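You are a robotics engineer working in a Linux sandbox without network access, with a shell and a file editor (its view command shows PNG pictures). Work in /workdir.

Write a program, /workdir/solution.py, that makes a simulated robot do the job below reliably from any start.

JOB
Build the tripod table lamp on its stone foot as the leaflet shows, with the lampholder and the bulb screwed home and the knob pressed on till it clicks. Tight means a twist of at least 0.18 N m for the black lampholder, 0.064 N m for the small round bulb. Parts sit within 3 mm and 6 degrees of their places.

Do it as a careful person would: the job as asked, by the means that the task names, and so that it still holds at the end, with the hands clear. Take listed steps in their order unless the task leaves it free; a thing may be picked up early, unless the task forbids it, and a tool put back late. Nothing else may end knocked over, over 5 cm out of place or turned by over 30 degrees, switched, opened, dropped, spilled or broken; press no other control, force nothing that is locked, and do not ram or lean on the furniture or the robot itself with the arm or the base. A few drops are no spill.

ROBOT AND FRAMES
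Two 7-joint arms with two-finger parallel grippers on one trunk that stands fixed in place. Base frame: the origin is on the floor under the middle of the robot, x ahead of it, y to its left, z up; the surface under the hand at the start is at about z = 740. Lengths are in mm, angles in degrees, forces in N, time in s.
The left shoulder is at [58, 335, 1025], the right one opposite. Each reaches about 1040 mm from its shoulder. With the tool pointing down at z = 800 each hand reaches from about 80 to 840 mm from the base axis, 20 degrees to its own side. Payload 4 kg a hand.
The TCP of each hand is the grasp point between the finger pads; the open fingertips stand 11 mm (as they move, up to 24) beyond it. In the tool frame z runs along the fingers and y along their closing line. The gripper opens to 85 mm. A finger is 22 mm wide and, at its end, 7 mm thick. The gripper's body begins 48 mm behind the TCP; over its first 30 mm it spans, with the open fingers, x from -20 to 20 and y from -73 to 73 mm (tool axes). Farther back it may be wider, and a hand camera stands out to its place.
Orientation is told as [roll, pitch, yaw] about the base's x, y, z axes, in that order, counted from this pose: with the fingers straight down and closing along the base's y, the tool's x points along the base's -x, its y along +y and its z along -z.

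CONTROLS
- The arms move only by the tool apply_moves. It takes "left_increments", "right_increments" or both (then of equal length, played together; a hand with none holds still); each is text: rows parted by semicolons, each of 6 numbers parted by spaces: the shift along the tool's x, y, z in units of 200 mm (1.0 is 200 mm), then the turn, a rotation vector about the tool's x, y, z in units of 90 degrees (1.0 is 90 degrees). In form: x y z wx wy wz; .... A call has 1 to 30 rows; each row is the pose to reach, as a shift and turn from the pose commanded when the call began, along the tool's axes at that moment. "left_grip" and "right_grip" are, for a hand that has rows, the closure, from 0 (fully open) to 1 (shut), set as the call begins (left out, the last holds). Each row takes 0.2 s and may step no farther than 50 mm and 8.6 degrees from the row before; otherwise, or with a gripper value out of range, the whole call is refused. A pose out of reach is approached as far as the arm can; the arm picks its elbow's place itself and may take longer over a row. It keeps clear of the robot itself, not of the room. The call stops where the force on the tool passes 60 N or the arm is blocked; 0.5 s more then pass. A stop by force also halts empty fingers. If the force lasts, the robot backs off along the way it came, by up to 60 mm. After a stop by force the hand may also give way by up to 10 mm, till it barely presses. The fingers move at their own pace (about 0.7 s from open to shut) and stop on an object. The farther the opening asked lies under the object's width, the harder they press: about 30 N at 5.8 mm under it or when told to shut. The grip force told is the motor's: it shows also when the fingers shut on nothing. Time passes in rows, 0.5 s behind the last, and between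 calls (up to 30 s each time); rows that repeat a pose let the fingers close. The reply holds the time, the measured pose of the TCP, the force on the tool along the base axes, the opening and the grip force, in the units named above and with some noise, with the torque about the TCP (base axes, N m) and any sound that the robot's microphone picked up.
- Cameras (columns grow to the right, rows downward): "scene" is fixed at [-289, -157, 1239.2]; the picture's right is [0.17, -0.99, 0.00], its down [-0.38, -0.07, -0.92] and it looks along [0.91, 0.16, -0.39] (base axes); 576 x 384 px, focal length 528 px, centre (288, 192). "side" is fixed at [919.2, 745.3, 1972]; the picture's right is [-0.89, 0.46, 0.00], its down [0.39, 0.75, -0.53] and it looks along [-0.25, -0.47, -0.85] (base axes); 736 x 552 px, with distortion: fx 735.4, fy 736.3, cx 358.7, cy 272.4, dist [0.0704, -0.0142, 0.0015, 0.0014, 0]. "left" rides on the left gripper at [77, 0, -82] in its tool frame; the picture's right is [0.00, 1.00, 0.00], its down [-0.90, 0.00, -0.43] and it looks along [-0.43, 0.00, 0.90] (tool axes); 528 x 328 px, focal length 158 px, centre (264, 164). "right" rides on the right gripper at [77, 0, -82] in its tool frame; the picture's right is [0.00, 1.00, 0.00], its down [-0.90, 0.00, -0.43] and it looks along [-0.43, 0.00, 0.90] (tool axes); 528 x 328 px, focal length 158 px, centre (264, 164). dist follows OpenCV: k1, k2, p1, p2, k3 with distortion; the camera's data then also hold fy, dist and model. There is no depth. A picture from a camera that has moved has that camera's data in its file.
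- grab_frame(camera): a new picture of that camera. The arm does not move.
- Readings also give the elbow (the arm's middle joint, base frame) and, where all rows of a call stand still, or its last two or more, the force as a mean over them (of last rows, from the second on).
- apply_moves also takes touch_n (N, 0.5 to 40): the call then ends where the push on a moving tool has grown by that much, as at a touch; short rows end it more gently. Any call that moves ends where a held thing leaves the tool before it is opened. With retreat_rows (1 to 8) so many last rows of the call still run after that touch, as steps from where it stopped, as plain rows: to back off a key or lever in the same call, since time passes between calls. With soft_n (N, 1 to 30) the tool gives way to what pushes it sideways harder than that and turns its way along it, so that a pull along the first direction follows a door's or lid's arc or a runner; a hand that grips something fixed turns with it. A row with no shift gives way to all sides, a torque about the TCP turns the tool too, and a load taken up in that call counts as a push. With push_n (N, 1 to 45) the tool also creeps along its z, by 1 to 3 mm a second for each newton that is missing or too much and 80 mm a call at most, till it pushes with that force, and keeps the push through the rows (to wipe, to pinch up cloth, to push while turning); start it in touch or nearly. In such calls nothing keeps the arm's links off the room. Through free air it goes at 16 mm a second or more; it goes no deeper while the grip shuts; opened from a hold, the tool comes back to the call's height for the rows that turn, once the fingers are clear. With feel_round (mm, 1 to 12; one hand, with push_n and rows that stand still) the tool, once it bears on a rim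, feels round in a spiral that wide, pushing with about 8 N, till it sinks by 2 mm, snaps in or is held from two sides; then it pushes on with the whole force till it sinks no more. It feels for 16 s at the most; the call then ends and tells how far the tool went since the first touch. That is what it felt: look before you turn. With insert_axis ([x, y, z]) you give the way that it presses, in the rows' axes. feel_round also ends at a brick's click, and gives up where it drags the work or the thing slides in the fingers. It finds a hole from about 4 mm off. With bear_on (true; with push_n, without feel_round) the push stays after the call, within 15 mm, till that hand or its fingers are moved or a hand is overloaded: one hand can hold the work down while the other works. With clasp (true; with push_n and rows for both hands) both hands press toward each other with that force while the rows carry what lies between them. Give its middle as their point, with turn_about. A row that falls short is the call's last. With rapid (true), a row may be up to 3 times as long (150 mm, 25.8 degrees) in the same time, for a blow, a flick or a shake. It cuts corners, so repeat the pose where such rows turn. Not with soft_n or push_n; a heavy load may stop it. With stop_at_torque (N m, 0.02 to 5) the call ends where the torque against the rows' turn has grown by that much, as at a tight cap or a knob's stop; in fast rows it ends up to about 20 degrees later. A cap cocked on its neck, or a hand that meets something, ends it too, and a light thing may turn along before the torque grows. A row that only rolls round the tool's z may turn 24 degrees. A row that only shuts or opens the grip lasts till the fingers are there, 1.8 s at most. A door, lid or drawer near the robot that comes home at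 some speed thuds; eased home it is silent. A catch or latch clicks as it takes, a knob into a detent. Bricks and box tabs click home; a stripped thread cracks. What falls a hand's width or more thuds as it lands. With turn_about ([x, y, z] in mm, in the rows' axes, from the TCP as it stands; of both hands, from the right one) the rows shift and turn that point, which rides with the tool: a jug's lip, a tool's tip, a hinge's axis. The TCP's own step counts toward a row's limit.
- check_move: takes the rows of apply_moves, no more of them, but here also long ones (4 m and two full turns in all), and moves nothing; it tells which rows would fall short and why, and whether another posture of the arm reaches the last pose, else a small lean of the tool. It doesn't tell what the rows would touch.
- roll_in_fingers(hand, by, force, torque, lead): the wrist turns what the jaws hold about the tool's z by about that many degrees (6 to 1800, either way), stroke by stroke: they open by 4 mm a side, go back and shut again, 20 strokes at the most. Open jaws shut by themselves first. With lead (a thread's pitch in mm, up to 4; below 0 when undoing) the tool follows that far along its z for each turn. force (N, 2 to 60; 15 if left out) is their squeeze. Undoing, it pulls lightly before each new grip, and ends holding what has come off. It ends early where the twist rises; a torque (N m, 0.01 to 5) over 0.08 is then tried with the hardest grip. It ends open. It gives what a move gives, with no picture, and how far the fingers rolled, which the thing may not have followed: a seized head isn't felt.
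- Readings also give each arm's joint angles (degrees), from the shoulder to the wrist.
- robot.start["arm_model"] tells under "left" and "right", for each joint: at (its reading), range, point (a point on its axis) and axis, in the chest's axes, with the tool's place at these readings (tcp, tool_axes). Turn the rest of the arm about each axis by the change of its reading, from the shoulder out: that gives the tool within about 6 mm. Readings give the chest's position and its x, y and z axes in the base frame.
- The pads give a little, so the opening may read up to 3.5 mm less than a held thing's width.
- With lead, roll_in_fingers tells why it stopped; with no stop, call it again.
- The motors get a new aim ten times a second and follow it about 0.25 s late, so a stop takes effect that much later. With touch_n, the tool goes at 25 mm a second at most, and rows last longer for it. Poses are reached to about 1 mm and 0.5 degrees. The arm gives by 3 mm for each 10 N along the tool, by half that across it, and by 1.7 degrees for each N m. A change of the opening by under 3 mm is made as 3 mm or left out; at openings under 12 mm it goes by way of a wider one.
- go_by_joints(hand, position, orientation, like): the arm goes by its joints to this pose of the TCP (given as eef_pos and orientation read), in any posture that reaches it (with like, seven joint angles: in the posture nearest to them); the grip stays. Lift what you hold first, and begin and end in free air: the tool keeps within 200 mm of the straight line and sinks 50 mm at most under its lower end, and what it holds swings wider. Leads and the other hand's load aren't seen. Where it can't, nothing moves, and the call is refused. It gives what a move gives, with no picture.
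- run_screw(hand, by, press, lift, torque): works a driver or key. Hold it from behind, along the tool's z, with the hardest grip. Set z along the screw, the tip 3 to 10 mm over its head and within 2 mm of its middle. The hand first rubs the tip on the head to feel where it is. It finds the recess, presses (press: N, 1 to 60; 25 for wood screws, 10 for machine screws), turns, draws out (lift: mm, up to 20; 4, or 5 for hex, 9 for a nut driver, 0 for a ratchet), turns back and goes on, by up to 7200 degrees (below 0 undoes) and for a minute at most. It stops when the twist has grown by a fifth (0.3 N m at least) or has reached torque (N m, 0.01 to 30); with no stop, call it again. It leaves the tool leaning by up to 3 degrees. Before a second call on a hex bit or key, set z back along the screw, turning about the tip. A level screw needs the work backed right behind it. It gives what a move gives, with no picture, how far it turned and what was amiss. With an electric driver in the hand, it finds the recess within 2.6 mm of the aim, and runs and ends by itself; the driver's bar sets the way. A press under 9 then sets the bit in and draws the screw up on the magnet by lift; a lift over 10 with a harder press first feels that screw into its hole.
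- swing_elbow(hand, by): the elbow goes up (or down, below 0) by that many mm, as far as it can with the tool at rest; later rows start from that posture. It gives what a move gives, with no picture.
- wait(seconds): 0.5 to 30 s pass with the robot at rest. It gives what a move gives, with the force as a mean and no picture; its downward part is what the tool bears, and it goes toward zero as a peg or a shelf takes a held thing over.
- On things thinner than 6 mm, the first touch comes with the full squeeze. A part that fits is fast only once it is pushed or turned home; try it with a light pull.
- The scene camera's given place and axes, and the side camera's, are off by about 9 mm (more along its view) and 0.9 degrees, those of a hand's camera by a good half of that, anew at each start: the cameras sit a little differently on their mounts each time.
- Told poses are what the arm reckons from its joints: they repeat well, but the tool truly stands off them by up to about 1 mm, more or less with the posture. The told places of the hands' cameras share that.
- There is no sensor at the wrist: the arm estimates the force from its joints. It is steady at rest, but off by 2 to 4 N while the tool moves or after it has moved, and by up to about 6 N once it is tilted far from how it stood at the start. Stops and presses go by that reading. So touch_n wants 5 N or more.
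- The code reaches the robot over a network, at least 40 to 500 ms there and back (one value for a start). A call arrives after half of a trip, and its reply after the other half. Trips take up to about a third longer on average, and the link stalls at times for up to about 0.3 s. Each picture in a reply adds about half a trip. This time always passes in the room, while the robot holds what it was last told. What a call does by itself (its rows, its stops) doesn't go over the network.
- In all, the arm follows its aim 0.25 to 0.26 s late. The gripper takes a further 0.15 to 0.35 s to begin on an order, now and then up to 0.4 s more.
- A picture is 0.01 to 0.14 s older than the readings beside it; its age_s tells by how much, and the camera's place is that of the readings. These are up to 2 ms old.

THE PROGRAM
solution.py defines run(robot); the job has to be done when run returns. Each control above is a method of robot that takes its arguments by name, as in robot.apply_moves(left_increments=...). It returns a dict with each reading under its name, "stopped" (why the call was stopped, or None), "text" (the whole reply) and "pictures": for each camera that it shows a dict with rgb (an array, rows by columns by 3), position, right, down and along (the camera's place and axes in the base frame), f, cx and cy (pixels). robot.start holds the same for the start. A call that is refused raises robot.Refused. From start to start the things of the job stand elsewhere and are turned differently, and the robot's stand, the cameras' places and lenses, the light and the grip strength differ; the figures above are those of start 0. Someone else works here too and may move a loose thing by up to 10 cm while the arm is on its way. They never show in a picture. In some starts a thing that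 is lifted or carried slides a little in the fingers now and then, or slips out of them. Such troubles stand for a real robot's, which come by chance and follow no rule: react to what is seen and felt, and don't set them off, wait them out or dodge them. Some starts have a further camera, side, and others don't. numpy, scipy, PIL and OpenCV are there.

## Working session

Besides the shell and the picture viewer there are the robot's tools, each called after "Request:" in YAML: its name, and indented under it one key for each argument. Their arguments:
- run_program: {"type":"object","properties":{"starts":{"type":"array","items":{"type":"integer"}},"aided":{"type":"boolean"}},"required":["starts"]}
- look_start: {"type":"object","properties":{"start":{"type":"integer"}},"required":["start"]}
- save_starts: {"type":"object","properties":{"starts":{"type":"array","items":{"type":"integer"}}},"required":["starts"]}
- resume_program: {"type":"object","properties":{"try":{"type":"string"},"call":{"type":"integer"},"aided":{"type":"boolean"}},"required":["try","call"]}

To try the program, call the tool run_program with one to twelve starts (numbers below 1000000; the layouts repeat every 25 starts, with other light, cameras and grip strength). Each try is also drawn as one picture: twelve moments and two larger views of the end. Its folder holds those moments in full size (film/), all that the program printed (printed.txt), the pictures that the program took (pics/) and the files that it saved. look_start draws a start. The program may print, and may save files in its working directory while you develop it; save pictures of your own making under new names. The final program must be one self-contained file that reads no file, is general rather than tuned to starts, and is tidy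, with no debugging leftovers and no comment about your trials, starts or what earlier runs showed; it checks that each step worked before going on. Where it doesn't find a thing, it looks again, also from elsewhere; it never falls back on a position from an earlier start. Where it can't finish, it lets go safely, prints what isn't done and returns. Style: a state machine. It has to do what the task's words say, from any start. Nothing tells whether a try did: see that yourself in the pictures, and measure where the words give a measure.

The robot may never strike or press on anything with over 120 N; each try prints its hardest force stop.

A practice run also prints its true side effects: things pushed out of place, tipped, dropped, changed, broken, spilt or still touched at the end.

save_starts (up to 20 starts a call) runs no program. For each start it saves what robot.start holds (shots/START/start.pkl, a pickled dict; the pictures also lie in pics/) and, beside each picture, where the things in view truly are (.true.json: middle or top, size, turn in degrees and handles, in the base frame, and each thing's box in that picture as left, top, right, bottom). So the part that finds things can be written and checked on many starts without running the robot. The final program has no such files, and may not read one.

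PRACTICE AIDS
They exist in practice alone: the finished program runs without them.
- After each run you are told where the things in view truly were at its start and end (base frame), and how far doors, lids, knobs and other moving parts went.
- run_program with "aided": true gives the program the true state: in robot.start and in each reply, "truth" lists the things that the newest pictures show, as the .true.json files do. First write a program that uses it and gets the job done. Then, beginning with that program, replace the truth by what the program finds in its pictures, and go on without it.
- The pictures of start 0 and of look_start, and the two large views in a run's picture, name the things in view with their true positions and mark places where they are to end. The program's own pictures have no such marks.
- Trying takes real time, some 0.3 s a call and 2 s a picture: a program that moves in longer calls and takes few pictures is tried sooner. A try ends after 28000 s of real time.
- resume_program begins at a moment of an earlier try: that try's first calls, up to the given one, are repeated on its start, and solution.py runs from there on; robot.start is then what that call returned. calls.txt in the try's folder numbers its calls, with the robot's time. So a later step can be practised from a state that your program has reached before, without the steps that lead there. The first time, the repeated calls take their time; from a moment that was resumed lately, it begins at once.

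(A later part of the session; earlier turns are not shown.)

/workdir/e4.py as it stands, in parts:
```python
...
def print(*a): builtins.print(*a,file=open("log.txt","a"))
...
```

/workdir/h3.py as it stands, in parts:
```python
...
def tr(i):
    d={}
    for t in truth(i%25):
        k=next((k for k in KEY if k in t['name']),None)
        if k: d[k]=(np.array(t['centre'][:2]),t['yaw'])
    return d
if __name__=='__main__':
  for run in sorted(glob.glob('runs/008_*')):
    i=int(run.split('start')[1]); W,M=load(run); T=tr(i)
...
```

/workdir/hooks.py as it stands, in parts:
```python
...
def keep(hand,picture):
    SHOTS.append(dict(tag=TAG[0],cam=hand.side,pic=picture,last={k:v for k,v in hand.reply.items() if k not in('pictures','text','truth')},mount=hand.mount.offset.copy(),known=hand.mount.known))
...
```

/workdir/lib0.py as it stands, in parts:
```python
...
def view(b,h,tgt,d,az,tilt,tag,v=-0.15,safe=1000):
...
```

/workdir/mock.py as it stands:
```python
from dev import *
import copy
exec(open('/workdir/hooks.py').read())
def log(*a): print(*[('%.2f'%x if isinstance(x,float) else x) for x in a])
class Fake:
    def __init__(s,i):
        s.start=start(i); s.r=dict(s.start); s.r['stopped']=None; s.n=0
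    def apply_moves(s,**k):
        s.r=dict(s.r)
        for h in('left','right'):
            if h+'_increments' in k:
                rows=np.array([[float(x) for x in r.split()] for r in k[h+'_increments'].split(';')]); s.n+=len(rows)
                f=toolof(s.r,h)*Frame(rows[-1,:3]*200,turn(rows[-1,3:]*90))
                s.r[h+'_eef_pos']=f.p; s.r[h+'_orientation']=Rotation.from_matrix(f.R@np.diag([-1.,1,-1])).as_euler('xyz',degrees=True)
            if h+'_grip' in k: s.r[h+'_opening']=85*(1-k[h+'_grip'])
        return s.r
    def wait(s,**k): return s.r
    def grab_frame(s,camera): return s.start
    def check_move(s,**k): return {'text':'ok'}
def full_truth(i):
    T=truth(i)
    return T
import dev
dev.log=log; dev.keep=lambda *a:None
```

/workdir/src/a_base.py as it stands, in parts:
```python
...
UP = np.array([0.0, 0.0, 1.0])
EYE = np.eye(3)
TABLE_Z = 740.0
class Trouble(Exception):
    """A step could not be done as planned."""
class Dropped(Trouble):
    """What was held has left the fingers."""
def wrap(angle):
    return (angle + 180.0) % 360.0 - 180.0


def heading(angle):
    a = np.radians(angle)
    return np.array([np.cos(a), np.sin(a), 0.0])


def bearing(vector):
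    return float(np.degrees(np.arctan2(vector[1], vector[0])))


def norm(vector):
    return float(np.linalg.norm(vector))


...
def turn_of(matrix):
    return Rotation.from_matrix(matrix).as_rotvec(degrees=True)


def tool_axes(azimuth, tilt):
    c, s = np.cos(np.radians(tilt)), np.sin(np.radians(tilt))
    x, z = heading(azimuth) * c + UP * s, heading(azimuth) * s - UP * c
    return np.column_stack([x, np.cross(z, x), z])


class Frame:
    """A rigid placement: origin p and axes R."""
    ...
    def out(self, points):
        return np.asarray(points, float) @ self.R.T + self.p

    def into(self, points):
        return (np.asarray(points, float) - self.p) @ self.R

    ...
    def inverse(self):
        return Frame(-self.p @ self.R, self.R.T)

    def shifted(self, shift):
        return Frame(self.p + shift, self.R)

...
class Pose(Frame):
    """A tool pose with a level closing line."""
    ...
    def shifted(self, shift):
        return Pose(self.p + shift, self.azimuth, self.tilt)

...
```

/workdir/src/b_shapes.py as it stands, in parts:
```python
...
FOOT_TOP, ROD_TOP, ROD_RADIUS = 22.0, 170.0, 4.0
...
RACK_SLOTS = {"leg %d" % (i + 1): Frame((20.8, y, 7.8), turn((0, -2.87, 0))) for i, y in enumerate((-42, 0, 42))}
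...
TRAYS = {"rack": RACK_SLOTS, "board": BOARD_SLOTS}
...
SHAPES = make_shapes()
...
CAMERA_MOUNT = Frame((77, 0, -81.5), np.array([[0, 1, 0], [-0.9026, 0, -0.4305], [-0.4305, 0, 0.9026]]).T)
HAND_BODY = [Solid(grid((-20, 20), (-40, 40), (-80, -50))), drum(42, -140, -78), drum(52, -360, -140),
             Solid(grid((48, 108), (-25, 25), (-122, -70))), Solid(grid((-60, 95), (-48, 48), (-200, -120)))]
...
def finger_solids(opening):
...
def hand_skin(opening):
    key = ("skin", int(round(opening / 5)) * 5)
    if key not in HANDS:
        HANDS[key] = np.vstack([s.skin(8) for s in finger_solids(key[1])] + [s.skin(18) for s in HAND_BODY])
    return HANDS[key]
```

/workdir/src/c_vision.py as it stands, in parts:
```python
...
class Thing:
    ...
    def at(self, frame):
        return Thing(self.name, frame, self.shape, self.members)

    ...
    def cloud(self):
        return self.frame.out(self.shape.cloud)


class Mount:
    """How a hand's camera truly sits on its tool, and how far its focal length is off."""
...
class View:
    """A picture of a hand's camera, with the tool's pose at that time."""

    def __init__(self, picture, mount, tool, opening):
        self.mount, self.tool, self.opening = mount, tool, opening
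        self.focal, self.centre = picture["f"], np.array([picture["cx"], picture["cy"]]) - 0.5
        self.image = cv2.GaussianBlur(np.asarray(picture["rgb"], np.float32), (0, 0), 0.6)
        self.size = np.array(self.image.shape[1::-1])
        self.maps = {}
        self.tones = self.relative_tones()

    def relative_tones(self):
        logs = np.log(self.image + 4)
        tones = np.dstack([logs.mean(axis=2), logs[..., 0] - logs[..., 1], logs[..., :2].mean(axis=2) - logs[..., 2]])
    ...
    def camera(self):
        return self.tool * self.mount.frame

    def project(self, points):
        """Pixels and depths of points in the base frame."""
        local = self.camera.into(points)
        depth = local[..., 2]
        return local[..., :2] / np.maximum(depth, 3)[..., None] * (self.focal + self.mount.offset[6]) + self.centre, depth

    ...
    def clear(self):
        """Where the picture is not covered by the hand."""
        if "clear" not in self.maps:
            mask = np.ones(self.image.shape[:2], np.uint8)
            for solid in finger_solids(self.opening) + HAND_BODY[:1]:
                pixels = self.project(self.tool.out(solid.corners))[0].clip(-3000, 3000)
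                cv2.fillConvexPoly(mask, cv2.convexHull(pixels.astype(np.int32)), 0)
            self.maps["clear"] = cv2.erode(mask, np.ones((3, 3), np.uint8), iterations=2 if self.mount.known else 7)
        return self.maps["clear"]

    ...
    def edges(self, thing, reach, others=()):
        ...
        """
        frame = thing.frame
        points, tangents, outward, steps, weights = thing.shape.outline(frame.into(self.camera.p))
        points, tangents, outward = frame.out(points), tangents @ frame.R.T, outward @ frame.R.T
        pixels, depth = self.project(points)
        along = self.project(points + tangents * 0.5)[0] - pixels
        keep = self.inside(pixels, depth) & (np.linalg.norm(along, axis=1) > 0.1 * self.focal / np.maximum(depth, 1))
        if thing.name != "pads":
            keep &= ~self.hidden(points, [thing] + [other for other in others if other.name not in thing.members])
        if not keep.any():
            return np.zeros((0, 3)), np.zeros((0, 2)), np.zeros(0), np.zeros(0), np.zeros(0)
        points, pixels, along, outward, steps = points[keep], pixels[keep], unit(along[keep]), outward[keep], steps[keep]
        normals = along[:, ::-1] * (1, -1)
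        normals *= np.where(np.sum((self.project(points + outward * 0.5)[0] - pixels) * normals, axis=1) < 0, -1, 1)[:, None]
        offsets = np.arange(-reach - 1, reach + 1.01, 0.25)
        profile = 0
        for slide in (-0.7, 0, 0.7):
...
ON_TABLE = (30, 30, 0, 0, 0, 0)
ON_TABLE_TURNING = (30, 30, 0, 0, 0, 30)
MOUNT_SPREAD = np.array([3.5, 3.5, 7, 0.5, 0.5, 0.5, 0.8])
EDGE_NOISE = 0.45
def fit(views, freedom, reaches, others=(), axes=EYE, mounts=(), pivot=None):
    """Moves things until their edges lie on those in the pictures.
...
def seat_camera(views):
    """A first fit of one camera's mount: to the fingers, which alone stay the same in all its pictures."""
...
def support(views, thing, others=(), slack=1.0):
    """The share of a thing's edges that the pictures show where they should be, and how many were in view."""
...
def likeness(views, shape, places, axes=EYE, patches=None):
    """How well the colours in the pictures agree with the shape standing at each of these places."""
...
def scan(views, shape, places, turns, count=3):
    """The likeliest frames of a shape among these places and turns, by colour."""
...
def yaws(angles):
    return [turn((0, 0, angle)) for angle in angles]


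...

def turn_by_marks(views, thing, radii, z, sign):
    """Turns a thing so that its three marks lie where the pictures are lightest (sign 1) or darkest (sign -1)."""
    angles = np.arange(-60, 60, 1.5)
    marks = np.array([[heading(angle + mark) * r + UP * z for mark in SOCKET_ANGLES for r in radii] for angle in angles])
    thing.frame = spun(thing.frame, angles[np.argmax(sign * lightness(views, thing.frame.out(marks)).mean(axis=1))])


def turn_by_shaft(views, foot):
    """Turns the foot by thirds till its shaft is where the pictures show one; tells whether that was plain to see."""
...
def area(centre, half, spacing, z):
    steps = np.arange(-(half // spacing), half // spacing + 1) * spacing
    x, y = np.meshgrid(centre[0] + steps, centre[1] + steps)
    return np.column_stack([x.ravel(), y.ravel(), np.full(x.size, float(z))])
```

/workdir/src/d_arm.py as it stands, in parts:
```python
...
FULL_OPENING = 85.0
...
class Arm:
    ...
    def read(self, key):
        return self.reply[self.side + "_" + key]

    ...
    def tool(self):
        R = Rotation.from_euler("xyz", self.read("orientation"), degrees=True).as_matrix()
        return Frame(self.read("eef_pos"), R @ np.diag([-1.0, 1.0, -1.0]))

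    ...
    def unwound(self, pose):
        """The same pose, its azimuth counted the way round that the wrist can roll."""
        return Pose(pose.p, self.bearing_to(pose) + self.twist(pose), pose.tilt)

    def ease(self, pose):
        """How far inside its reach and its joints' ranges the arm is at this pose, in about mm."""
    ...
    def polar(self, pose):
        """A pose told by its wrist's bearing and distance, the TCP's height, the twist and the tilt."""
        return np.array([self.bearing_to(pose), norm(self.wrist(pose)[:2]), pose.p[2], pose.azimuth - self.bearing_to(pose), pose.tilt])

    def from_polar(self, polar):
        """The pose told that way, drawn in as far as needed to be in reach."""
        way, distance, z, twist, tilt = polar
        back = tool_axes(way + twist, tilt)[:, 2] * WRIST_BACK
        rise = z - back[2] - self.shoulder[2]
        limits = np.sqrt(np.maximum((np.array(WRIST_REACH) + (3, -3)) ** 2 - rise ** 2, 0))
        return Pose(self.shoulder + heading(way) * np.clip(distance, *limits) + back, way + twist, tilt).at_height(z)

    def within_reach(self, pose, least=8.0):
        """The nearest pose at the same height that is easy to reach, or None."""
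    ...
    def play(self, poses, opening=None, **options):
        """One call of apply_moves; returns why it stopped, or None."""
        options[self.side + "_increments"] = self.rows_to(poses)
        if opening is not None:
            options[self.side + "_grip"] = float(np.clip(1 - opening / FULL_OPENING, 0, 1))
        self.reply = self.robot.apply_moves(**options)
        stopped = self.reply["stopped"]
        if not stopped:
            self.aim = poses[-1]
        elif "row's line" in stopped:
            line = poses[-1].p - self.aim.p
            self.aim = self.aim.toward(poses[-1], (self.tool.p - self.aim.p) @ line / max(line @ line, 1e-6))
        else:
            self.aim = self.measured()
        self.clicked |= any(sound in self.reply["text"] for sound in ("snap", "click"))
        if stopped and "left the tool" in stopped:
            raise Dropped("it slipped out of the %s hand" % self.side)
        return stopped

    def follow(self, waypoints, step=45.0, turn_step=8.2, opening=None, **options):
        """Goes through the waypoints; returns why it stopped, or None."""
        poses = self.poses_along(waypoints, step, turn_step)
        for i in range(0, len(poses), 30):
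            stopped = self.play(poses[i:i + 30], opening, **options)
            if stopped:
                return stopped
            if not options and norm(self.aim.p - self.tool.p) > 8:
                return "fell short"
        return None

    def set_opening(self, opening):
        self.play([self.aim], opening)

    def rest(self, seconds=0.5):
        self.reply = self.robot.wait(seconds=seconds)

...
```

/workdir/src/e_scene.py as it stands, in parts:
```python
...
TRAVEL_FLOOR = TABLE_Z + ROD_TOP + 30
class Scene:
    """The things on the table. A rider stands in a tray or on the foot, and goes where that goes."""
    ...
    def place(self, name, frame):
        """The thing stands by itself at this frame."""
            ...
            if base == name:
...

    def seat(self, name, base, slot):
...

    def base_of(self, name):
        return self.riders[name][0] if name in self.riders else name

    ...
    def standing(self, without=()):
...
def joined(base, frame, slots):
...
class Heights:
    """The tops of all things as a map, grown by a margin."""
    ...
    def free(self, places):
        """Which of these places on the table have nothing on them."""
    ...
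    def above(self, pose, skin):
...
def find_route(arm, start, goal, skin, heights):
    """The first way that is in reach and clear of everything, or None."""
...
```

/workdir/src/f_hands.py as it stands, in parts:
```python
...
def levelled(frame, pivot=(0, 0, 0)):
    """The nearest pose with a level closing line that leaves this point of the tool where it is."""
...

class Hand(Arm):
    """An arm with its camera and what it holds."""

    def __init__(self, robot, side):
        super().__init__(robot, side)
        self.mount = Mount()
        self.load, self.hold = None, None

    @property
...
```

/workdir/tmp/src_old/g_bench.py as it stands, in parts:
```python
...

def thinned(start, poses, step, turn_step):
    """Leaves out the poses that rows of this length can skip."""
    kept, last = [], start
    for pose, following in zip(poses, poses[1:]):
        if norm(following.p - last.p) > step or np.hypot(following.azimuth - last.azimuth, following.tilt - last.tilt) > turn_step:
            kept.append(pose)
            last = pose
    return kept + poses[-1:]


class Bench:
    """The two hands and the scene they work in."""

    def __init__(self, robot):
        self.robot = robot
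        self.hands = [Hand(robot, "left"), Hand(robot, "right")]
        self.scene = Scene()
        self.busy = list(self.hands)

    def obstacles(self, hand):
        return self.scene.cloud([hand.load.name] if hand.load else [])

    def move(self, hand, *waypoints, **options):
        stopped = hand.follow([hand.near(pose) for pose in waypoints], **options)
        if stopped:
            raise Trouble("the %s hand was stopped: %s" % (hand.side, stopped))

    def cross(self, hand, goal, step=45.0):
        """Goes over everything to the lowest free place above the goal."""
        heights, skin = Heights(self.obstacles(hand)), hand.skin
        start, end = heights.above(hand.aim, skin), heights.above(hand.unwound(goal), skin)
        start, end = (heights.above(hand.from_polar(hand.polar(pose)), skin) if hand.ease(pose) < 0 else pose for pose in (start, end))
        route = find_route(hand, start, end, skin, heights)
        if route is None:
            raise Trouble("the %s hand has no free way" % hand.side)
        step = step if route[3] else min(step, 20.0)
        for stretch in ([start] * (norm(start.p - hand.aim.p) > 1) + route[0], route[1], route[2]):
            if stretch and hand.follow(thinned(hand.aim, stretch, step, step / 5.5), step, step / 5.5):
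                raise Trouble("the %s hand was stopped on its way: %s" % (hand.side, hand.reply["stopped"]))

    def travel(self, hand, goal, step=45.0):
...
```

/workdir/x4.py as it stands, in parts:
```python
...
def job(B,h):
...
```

```bash
cd /workdir; python3 - <<'E'
import re
def sub(f,a,b,n=1):
    s=open(f).read(); assert s.count(a)>=1,(f,a); open(f,'w').write(s.replace(a,b) if n==0 else s.replace(a,b,n))
V='src/c_vision.py'
sub(V,'''    """A picture of a hand's camera, with the tool's pose at that time."""

    def __init__(self, picture, mount, tool, opening):
        self.mount, self.tool, self.opening = mount, tool, opening
''','''    """A picture of a hand's camera, with the tool's pose and what it held at that time."""

    def __init__(self, picture, mount, tool, opening, load=None):
        self.mount, self.tool, self.opening, self.loads = mount, tool, opening, [load] if load else []
''')
sub(V,'''        """Where the picture is not covered by the hand."""
        if "clear" not in self.maps:
            mask = np.ones(self.image.shape[:2], np.uint8)
            for solid in finger_solids(self.opening) + HAND_BODY[:1]:
                pixels = self.project(self.tool.out(solid.corners))[0].clip(-3000, 3000)
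''','''        """Where the picture is not covered by the hand or its load."""
        if "clear" not in self.maps:
            mask = np.ones(self.image.shape[:2], np.uint8)
            bodies = [self.tool.out(solid.corners) for solid in finger_solids(self.opening) + HAND_BODY[:1]]
            for corners in bodies + [load.frame.out(solid.corners) for load in self.loads for solid in load.shape.solids]:
                pixels = self.project(corners)[0].clip(-3000, 3000)
''')
sub(V,'''[thing] + [other for other in others if other.name not in thing.members])''','''[thing] + [other for other in [*others, *self.loads] if other.name not in thing.members])''')
A='src/d_arm.py'
sub(A,'''        if stopped and "left the tool" in stopped:
            raise Dropped("it slipped out of the %s hand" % self.side)
''','')
sub(A,'''            if not options and norm(self.aim.p - self.tool.p) > 8:''','''            if norm(self.aim.p - self.tool.p) > 8:''')
S='src/e_scene.py'
sub(S,'''    def base_of(self, name):''','''    def remove(self, name):
        self.riders.pop(name, None)
        return self.things.pop(name)

    def base_of(self, name):''')
H='src/f_hands.py'
s=open(H).read(); i=s.index('class Hand(Arm):')
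open(H,'w').write(s[:i]+'''def thinned(start, poses, step, turn_step):
    """Leaves out the poses that rows of this length can skip."""
    kept, last = [], start
    for pose, following in zip(poses, poses[1:]):
        if norm(following.p - last.p) > step or np.hypot(following.azimuth - last.azimuth, following.tilt - last.tilt) > turn_step:
            kept.append(pose)
            last = pose
    return kept + poses[-1:]


class Hand(Arm):
    """An arm with its camera and what it holds. The hold is the load's frame in the tool's."""

    def __init__(self, robot, side):
        super().__init__(robot, side)
        self.mount = Mount()
        self.load = self.hold = self.first_hold = self.first_seen = None
        self.held_at = 0.0

    @property
    def skin(self):
        points = hand_skin(self.opening)
        return np.vstack([points, self.hold.out(self.load.shape.cloud)]) if self.load else points

    @property
    def carried(self):
        """Where the load is, by the arm's readings."""
        return self.tool * self.hold

    @property
    def level(self):
        return self.carried.p[2] - TABLE_Z

    def look(self):
        self.rest()
        picture = self.robot.grab_frame(camera=self.side)["pictures"][self.side]
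        keep(self, picture)  #dbg
        return View(picture, self.mount, self.tool, self.opening, self.load and self.load.at(self.carried))

    def pose_for(self, frame):
        """The tool pose that puts the load at this frame."""
        return self.near(levelled(frame * self.hold.inverse(), self.hold.p))

    def near(self, pose):
        return Pose(pose.p, self.aim.azimuth + wrap(pose.azimuth - self.aim.azimuth), pose.tilt)

    def parked(self):
        return self.from_polar((50 * self.outward, 340, 1100, 0, 0))

    def aloft(self, pose):
        """The pose raised till the hand and its load are above all the loose things."""
        return pose.shifted(UP * max(0.0, TRAVEL_FLOOR - pose.out(self.skin)[:, 2].min()))

    def follow(self, waypoints, **options):
        stopped = super().follow(waypoints, **options)
        self.mind_load()
        return stopped

    def mind_load(self):
        if self.load and self.opening < self.held_at - 4:
            raise Dropped("the %s has slipped out of the fingers" % self.load.name)

    def move(self, *waypoints, **options):
        self.sweep([self.near(pose) for pose in waypoints], **options)

    def sweep(self, waypoints, **options):
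        stopped = self.follow(waypoints, **options)
        if stopped:
            raise Trouble("the %s hand was stopped: %s" % (self.side, stopped))

    def lower(self, pose, force=7.0, step=1.5):
        """Goes toward a pose till it touches something; tells whether it did."""
        return bool(self.follow([self.near(pose)], step=step, touch_n=force))

    def rise(self, by, step=10.0):
        """Goes straight up, as far as the arm reaches."""
        top = next((up for up in np.arange(by, 0, -3.0) if self.ease(self.aim.shifted(UP * up)) > -3), 0.0)
        self.move(self.aim.shifted(UP * top), step=step)

    def grasp(self, thing, width):
        """Shuts the fingers on a thing, and notes how the camera sees it there."""
        self.set_opening(0)
        self.rest()
        if not width - 3.5 < self.opening < width + 2:
            raise Trouble("the fingers are %.1f mm apart on the %s" % (self.opening, thing.name))
        hold = self.tool.inverse() * thing.frame
        self.load, self.held_at = thing, self.opening
        self.hold = self.first_hold = Frame(hold.p * (1, 0, 1), hold.R)
        self.first_seen = self.hold_in(self.look(), self.hold)
        log("grasp", thing.name, "op", self.opening, "y", hold.p[1], "seen", self.first_seen[0].p - self.hold.p, turn_of(self.first_seen[0].R @ self.hold.R.T), self.first_seen[1])  #dbg

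    def release(self, opening):
        self.load = None
        self.set_opening(opening)

    def hold_in(self, view, guess):
        """The hold near a guess that a picture shows, and how well it shows it."""
        load = self.load.at(view.tool * guess)
        fit([view], {load: (2, 0.3, 2, 0.2, 3, 0)}, (4, 3, 2, 1.5), axes=view.tool.R, pivot=guess.into(np.zeros(3)))
        return view.tool.inverse() * load.frame, support([view], load)[0]

    def track_load(self, view):
        """Takes account of any slide of the load in the fingers."""
        self.mind_load()
        first, first_share = self.first_seen
        seen, share = self.hold_in(view, self.hold * self.first_hold.inverse() * first)
        hold = seen * first.inverse() * self.first_hold
        log("track", self.load.name, hold.p - self.first_hold.p, turn_of(hold.R @ self.first_hold.R.T), "share %.2f/%.2f op %.1f" % (share, first_share, self.opening - self.held_at))  #dbg
        if norm(hold.p - self.hold.p) > 1.5 or norm(turn_of(hold.R @ self.hold.R.T)) > 2.5:
            log("SLID")  #dbg
            self.hold = hold
''')
open('src/g_bench.py','w').write('''

# ---------------------------------------------------------------- getting about and finding things

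# Where to look for the foot: the hand, and the bearing and distance from its shoulder.
OVERVIEWS = ((0, -25, 600), (0, 15, 480), (1, 20, 600), (1, -20, 520), (0, 55, 480), (1, 50, 480))
# What is looked for round the foot, and how finely: the spacing of the places, and the turns that are tried.
SEARCHES = {"foot": (8, (0,)), "leaflet": (10, range(0, 360, 5)), "shade": (6, (0,)), "board": (6, range(0, 360, 8)),
            "rack": (6, range(0, 360, 8)), "tube": (4, (0,)), "cup": (5, (0,)), "collar": (5, (0,))}
KIT_SPREAD, MOVE_SPREAD = 480, 150
FOUND, CONFIRMED = 1.1, 0.55


class Moved(Trouble):
    """A thing is not where it was last seen."""

    def __init__(self, name):
        super().__init__("the %s is not where it was" % name)
        self.name = name


def freedom(name, turning=30.0):
    return 30, 30, 0, 0, 0, turning if name in ("foot", "leaflet", "shade", *TRAYS) else 0


class Bench:
    """The two hands and the scene they work in."""

    def __init__(self, robot):
        self.robot, self.scene = robot, Scene()
        self.hands = [Hand(robot, "left"), Hand(robot, "right")]
        self.busy = list(self.hands)

    def nearest(self, point):
        return min(self.hands, key=lambda hand: norm(hand.shoulder - point))

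    def cross(self, hand, goal):
        """Goes over everything to the lowest free place above the goal."""
        heights, skin = Heights(self.scene.cloud(), self.scene.unseen_top), hand.skin
        ends = [heights.above(pose, skin) for pose in (hand.aim, hand.unwound(goal))]
        start, end = (heights.above(hand.from_polar(hand.polar(pose)), skin) if hand.ease(pose) < 0 else pose for pose in ends)
        route = find_route(hand, start, end, skin, heights)
        if route is None:
            raise Trouble("the %s hand has no free way" % hand.side)
        rise, crossing, descent, roomy = route
        for stretch, step in (([start] + rise, 20), (crossing, 45 if roomy else 20), (descent, 20)):
            if stretch and (len(stretch) > 1 or norm(stretch[0].p - hand.aim.p) > 1):
                sinking = stretch[-1].p[2] < min(hand.aim.p[2], hand.aloft(stretch[-1]).p[2]) - 10
                guard = {"touch_n": 15} if sinking else {}
                hand.sweep(thinned(hand.aim, stretch, step, step / 5.5), step=step, turn_step=step / 5.5, **guard)

    def travel(self, hand, goal):
        for other in self.busy:
            if other is not hand:
                self.cross(other, other.parked())
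        self.busy = [hand]
        self.cross(hand, goal)

    def approach(self, hand, goal):
        self.travel(hand, goal)
        if norm(goal.p - hand.aim.p) > 1:
            hand.move(goal, step=8, touch_n=10)

    def look_at(self, hand, point, twist, height, tilt=25):
        """A picture from this height above a point of the table, or from as near to that as is free and in reach."""
        azimuth = bearing(point - hand.shoulder) + twist
        eye = np.array([point[0], point[1], TABLE_Z + height])
        pose = Pose(eye - tool_axes(azimuth, tilt) @ CAMERA_MOUNT.p, azimuth, tilt)
        self.travel(hand, hand.within_reach(pose) or hand.parked())
        return hand.look()

    def look_round(self, hand, point, height=430):
        views = [self.look_at(hand, point, twist, height) for twist in (-75, 0, 75)]
        if not hand.mount.known:
            seat_camera(views)
        return views

    def find(self, name, views, centre, half):
        """Looks for a thing in these pictures, round a place; tells whether they show it."""
        scene = self.scene
        thing = scene.group(name) if name in scene.things else joined(name, Frame(), TRAYS.get(name, {}))
        others, with_legs = scene.standing(thing.members), name == "foot" and thing.members & set(RACK_SLOTS)
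        spacing, turns = (6, range(-56, 57, 8)) if with_legs else SEARCHES.get(name, (3, (0,)))
        places = area(centre, half, spacing, TABLE_Z)
        places = places[Heights(scene.cloud(thing.members), margin=4).free(places)]
        found = []
        for frame in scan(views, thing.shape, places, yaws(thing.frame.yaw + np.array(turns))):
            candidate = thing.at(frame)
            if name in MARKS and not with_legs:
                fit(views, {candidate: ON_TABLE}, (4, 3), others)
                turn_by_marks(views, candidate, *MARKS[name])
            fit(views, {candidate: freedom(name)}, (4, 3, 2), others)
            colours = likeness(views, thing.shape, candidate.frame.p[None], candidate.frame.R)[0]
            found.append((colours + support(views, candidate, others, 1.5)[0], candidate.frame))
        quality, frame = max(found, key=lambda entry: entry[0])
        log("find", name, frame.p, frame.yaw, np.array([q for q, _ in found]))  #dbg
        if quality > FOUND:
            fresh = name not in scene.things
            scene.place(name, frame)
            for rider, slot in TRAYS.get(name, {}).items() if fresh else ():
                scene.seat(rider, name, slot)
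        return quality > FOUND

    def find_foot(self):
        """Finds the foot; gives the hand that has looked at it and its pictures."""
        for index, way, distance in OVERVIEWS:
            spot = self.hands[index].shoulder + heading(way) * distance
            views = [self.look_at(self.hands[index], spot, 0, 445)]
            guess = scan(views, SHAPES["foot"], area(spot, 450, 8, TABLE_Z), [EYE], 1)[0].p
            log("overview", guess, likeness(views, SHAPES["foot"], guess[None]))  #dbg
            if likeness(views, SHAPES["foot"], guess[None])[0] > 0.45:
                hand = self.nearest(guess)
                views = self.look_round(hand, guess)
                if self.find("foot", views, guess, MOVE_SPREAD):
                    return hand, views
        raise Trouble("the foot is nowhere to be seen")

    def survey(self):
        """Finds all things of the job."""
        hand, views = self.find_foot()
        centre, seen = self.scene["foot"].frame.p, list(views)
        spots = [centre + heading(bearing(centre) + way) * 260 for way in (90, 180, -90, 0)]
        while True:
            missing = [name for name in SEARCHES if name not in self.scene.things and not self.find(name, seen, centre, KIT_SPREAD)]
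            if not missing:
                break
            if not spots:
                raise Trouble("not to be seen: the " + ", the ".join(missing))
            seen = views + self.look_round(self.nearest(spots[0]), spots.pop(0), 400)
        self.scene.unseen_top = TABLE_Z
        views = self.calibrate(hand, views)
        for twist in (60, -60, 120, -120):
            views.append(self.look_at(hand, self.scene["foot"].frame.p, twist, 260))
            self.confirm(views[-1:], "foot", 5)
            if turn_by_shaft(views[6:], self.scene["foot"]):
                return
        raise Trouble("the knob's shaft is not to be seen")

    def calibrate(self, hand, views=None):
        """Fits the camera's mount to pictures of the things from far and near; gives these pictures."""
        scene = self.scene
        hand.set_opening(FULL_OPENING)
        views = views or self.look_round(hand, scene["foot"].frame.p, 400)
        views += [self.look_at(hand, scene["board"].frame.p, twist, 200, 10) for twist in (70, -70, 0)]
        views.append(self.look_at(hand, scene["foot"].frame.p, 0, 260))
        seat_camera(views)
        groups = scene.groups(["leaflet"])
        for reaches in ((4, 3, 2), (2, 1.5, 1.5)):
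            fit(views, {group: freedom(group.name) for group in groups}, reaches, scene.standing(), mounts=[hand.mount])
        for group in groups:
            log("cal", group.name, group.frame.p, group.frame.yaw, *support(views, group, scene.standing()))  #dbg
            if support(views, group, scene.standing())[0] > CONFIRMED:
                scene.place(group.name, group.frame)
        log("mount", hand.side, hand.mount.offset)  #dbg
        hand.mount.fitted = True
        return views

    def search(self, hand, name):
        """Looks for a thing that is no longer where it was: from above that place, then from round about."""
        centre = self.scene[name].frame.p
        for shift in [0 * UP] + [heading(way) * 130 for way in (0, 120, 240)]:
            if self.find(name, self.look_round(hand, centre + shift, 380), centre, MOVE_SPREAD + norm(shift)):
                return
        raise Trouble("the %s is nowhere to be seen" % name)

    def confirm(self, views, name, turning=2.0):
        """Fits a thing, and what it stands with, to these pictures. The newest of them must show it."""
        scene = self.scene
        group, others = scene.group(name), scene.standing()
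        before = group.frame
        fit(views, {group: freedom(group.name, turning)}, (4, 3, 2, 1.5), others)
        share, count = support(views[-1:], group, others)
        log("confirm", group.name, group.frame.p - before.p, wrap(group.frame.yaw - before.yaw), share, count)  #dbg
        if share < CONFIRMED and count >= 15:
            raise Moved(group.name)
        scene.place(group.name, group.frame)
        if name != group.name:
            thing, play = scene[name].at(scene[name].frame), 0.3 if name in RACK_SLOTS else 2.0
            fit(views, {thing: (play, play, 0, 0, 0, 0)}, (2, 1.5, 1.5), others)
            share, count = support(views[-1:], thing, others)
            log("confirm", name, thing.frame.p - scene[name].frame.p, share, count)  #dbg
            if share < 0.35 and count >= 10:
                raise Moved(name)
            scene.seat(name, group.name, group.frame.inverse() * thing.frame)

    def mind_neighbours(self, view, name):
        """Checks that the things round this one are still where they were."""
        scene = self.scene
        for group in scene.groups(["leaflet", scene.base_of(name)]):
            if norm(group.frame.p - scene[name].frame.p) < 280:
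                share, count = support([view], group, scene.standing(), 2.0)
                if share < 0.45 and count >= 25:
                    log("neighbour", group.name, share, count)  #dbg
                    if self.find(group.name, [view], group.frame.p, MOVE_SPREAD) and norm(scene[group.name].frame.p - group.frame.p) > 6:
                        raise Trouble("the %s has been moved" % group.name)
''')
sub(V,'''def turn_by_marks(''','''# The three marks that tell how a round thing is turned: their radii, their height, and whether they are light or dark.
MARKS = {"foot": ((48, 51, 54), FOOT_TOP, -1), "shade": (range(38, 70, 5), 91.5, 1)}


def turn_by_marks(''')
sub(V,'''ON_TABLE_TURNING = (30, 30, 0, 0, 0, 30)
''','')
E
cat > h6.py <<'E'
from h3 import *
import mock
for run in sorted(glob.glob('runs/008_*')):
    i=int(run.split('start')[1]); W,M=load(run); T=tr(i)
    for h in M: seat_camera([v for v in W if v.side==h])
    print(run,[(v.side[0],np.round(v.camera.p).astype(int).tolist()) for v in W])
    B=Bench(mock.Fake(i%25))
    for name in SEARCHES:
        t0=time.time(); ok=B.find(name,W,np.r_[T['foot'][0],740],150 if name=='foot' else 480)
        if ok and name in T: f=B.scene[name].frame; print('    err',f.p[:2]-T[name][0],'yaw %.1f'%wrap(f.yaw-T[name][1]+(90 if name in('foot','shade') else 0)),'%.1fs'%(time.time()-t0))
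    print(turn_by_shaft(W,B.scene['foot']),wrap(B.scene['foot'].frame.yaw-T['foot'][1]+90))
E
python3 h6.py
```

```text
runs/008_start14 [('l', [427, 43, 1150]), ('l', [631, 65, 1173]), ('l', [552, 533, 1170]), ('l', [346, 584, 1150]), ('r', [520, -477, 1168]), ('r', [627, -130, 1183]), ('r', [340, 91, 1168])]
find foot [489.1  483.27 740.  ] -33.27 [1.58 0.61 0.63]
    err [-2.9   1.27] yaw -119.3 0.3s
find leaflet [661.15 544.08 740.  ] 164.74 [1.54 0.96 0.7 ]
find shade [529.66 173.15 740.  ] 48.78 [1.36 0.37 0.34]
    err [-2.34  2.15] yaw -119.2 0.8s
find board [307.21 201.47 740.  ] -85.74 [1.07 0.5  0.38]
find rack [295.04 507.4  740.  ] -108.73 [1.48 0.9  0.95]
    err [1.04 1.4 ] yaw -0.7 6.7s
find tube [500.61 645.81 740.  ] 0.00 [1.58 0.76 0.93]
    err [-1.39 -2.19] yaw -1.0 0.6s
find cup [283.68 625.38 740.  ] 0.00 [1.52 0.77 0.72]
    err [-0.32  0.38] yaw 121.0 0.4s
find collar [263.1  369.99 740.  ] 0.00 [1.44 1.31 0.96]
    err [1.1  2.99] yaw 5.0 0.4s
shaft [ 1.83 45.02  2.54]
True 0.7298410091802054
runs/008_start15 [('l', [428, 37, 1149]), ('l', [635, 68, 1172]), ('l', [554, 535, 1169]), ('l', [340, 582, 1148]), ('r', [511, -473, 1158]), ('r', [620, -134, 1172]), ('r', [339, 86, 1160])]
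find foot [748.94 -76.55 740.  ] 12.22 [1.77 0.58 0.43]
    err [-1.06 -0.55] yaw -119.8 0.4s
find leaflet [ 861.22 -130.56  740.  ] 129.92 [1.61 1.   0.79]
find shade [ 555.52 -230.34  740.  ] -58.02 [1.61 0.4  0.5 ]
    err [0.52 0.66] yaw 1.0 0.7s
find board [442.35 -53.84 740.  ] -122.16 [1.27 0.57 0.49]
    err [-0.65  1.16] yaw -0.2 8.1s
find rack [680.8  136.93 740.  ] -134.78 [1.6  1.   0.59]
    err [-1.2  -1.07] yaw 0.2 6.7s
find tube [590.8   43.12 740.  ] 0.00 [1.67 0.71 0.78]
    err [-2.2   0.12] yaw 58.0 0.6s
find cup [778.73 228.83 740.  ] 0.00 [1.67 1.66 0.82]
    err [-2.27 -1.17] yaw 26.0 0.4s
find collar [878.33 -21.96 740.  ] 0.00 [1.68 1.67 0.96]
    err [-1.67  0.04] yaw 53.0 0.4s
shaft [ 1.38 17.1   2.17]
True 0.21731136604114454
runs/008_start17 [('l', [431, 37, 1147]), ('l', [637, 67, 1171]), ('l', [556, 536, 1167]), ('l', [342, 580, 1147]), ('r', [516, -474, 1165]), ('r', [619, -131, 1178]), ('r', [335, 84, 1165])]
find foot [664.33 -24.88 740.  ] -44.69 [1.77 0.73 0.58]
    err [-0.67 -0.88] yaw -119.7 0.4s
find leaflet [900.64 -18.75 740.  ] 134.04 [1.7  1.2  1.02]
find shade [ 564.   -235.29  740.  ] 33.78 [1.6  0.5  0.29]
    err [-1.   -1.29] yaw 119.8 0.7s
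find board [445.37  45.33 740.  ] -139.21 [1.55 0.45 0.46]
    err [-0.63 -1.67] yaw -0.2 8.0s
find rack [760.29 158.51 740.  ] -145.46 [1.56 0.96 0.67]
    err [-0.71 -1.49] yaw -0.5 6.5s
find tube [572.81 208.41 740.  ] 0.00 [1.82 0.89 0.8 ]
    err [-0.19 -1.59] yaw 98.0 0.6s
find cup [962.81 150.51 740.  ] 0.00 [1.68 1.67 0.83]
    err [-1.19 -2.49] yaw -141.0 0.5s
find collar [688.08 278.01 740.  ] 0.00 [1.76 1.76 1.76]
    err [-0.92 -1.99] yaw -134.0 0.4s
shaft [ 2.87 30.5   1.97]
True 0.3098476735243594
runs/008_start21 [('l', [426, 36, 1153]), ('l', [634, 66, 1177]), ('l', [554, 534, 1173]), ('l', [340, 582, 1153]), ('r', [518, -469, 1165]), ('r', [622, -130, 1177]), ('r', [345, 87, 1165])]
find foot [424.25 338.61 740.  ] 20.70 [1.46 0.58 0.59]
    err [ 0.25 -1.39] yaw 119.7 0.4s
find leaflet [573.42 491.56 740.  ] -176.67 [1.81 1.01 0.74]
find shade [637.8  105.65 740.  ] 48.64 [1.6  0.41 0.41]
    err [-0.2  -2.35] yaw -120.4 0.7s
find board [310.44  99.73 740.  ] -91.66 [1.26 0.49 0.47]
    err [ 0.44 -1.27] yaw 0.3 8.3s
find rack [345.96 484.56 740.  ] -91.98 [1.59 1.08 0.64]
    err [ 0.96 -0.44] yaw 0.0 6.4s
find tube [472.16 573.33 740.  ] 0.00 [1.8  0.86 0.74]
    err [ 0.16 -1.67] yaw 44.0 0.6s
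find cup [331.75 632.72 740.  ] 0.00 [1.64 0.74 0.81]
    err [ 0.75 -2.28] yaw 12.0 0.4s
find collar [278.13 352.93 740.  ] 0.00 [1.51 0.88 1.51]
    err [ 1.13 -2.07] yaw 176.0 0.4s
shaft [ 2.96  2.46 32.45]
True -0.29865593539162205
runs/008_start24 [('l', [427, 40, 1149]), ('l', [634, 63, 1174]), ('l', [554, 531, 1170]), ('l', [346, 585, 1149]), ('r', [516, -472, 1171]), ('r', [614, -124, 1185]), ('r', [328, 87, 1172])]
find foot [ 631.31 -234.66  740.  ] -42.10 [1.72 0.56 0.65]
    err [-0.69  0.34] yaw -0.1 0.4s
find leaflet [ 843.19 -155.63  740.  ] 136.28 [1.67 1.03 0.81]
find shade [ 645.02 -497.1   740.  ] 46.90 [1.63 0.61 0.42]
    err [-1.98  0.9 ] yaw 119.9 0.7s
find board [ 445.57 -196.69  740.  ] -137.05 [1.42 0.55 0.54]
    err [-0.43  0.31] yaw -0.0 8.2s
find rack [632.18  34.74 740.  ] -136.76 [1.49 1.   0.6 ]
    err [-0.82 -0.26] yaw 0.2 6.6s
find tube [832.74 119.22 740.  ] 0.00 [1.79 0.66 0.89]
    err [-2.26 -0.78] yaw 88.0 0.6s
find cup [750.79 -29.13 740.  ] 0.00 [1.68 1.66 0.78]
    err [-0.21 -0.13] yaw -4.0 0.5s
find collar [559.25 -88.49 740.  ] 0.00 [1.63 1.63 0.2 ]
    err [-0.75  0.51] yaw 9.0 0.4s
shaft [25.46  1.6   1.44]
True -0.10383561716636791
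```

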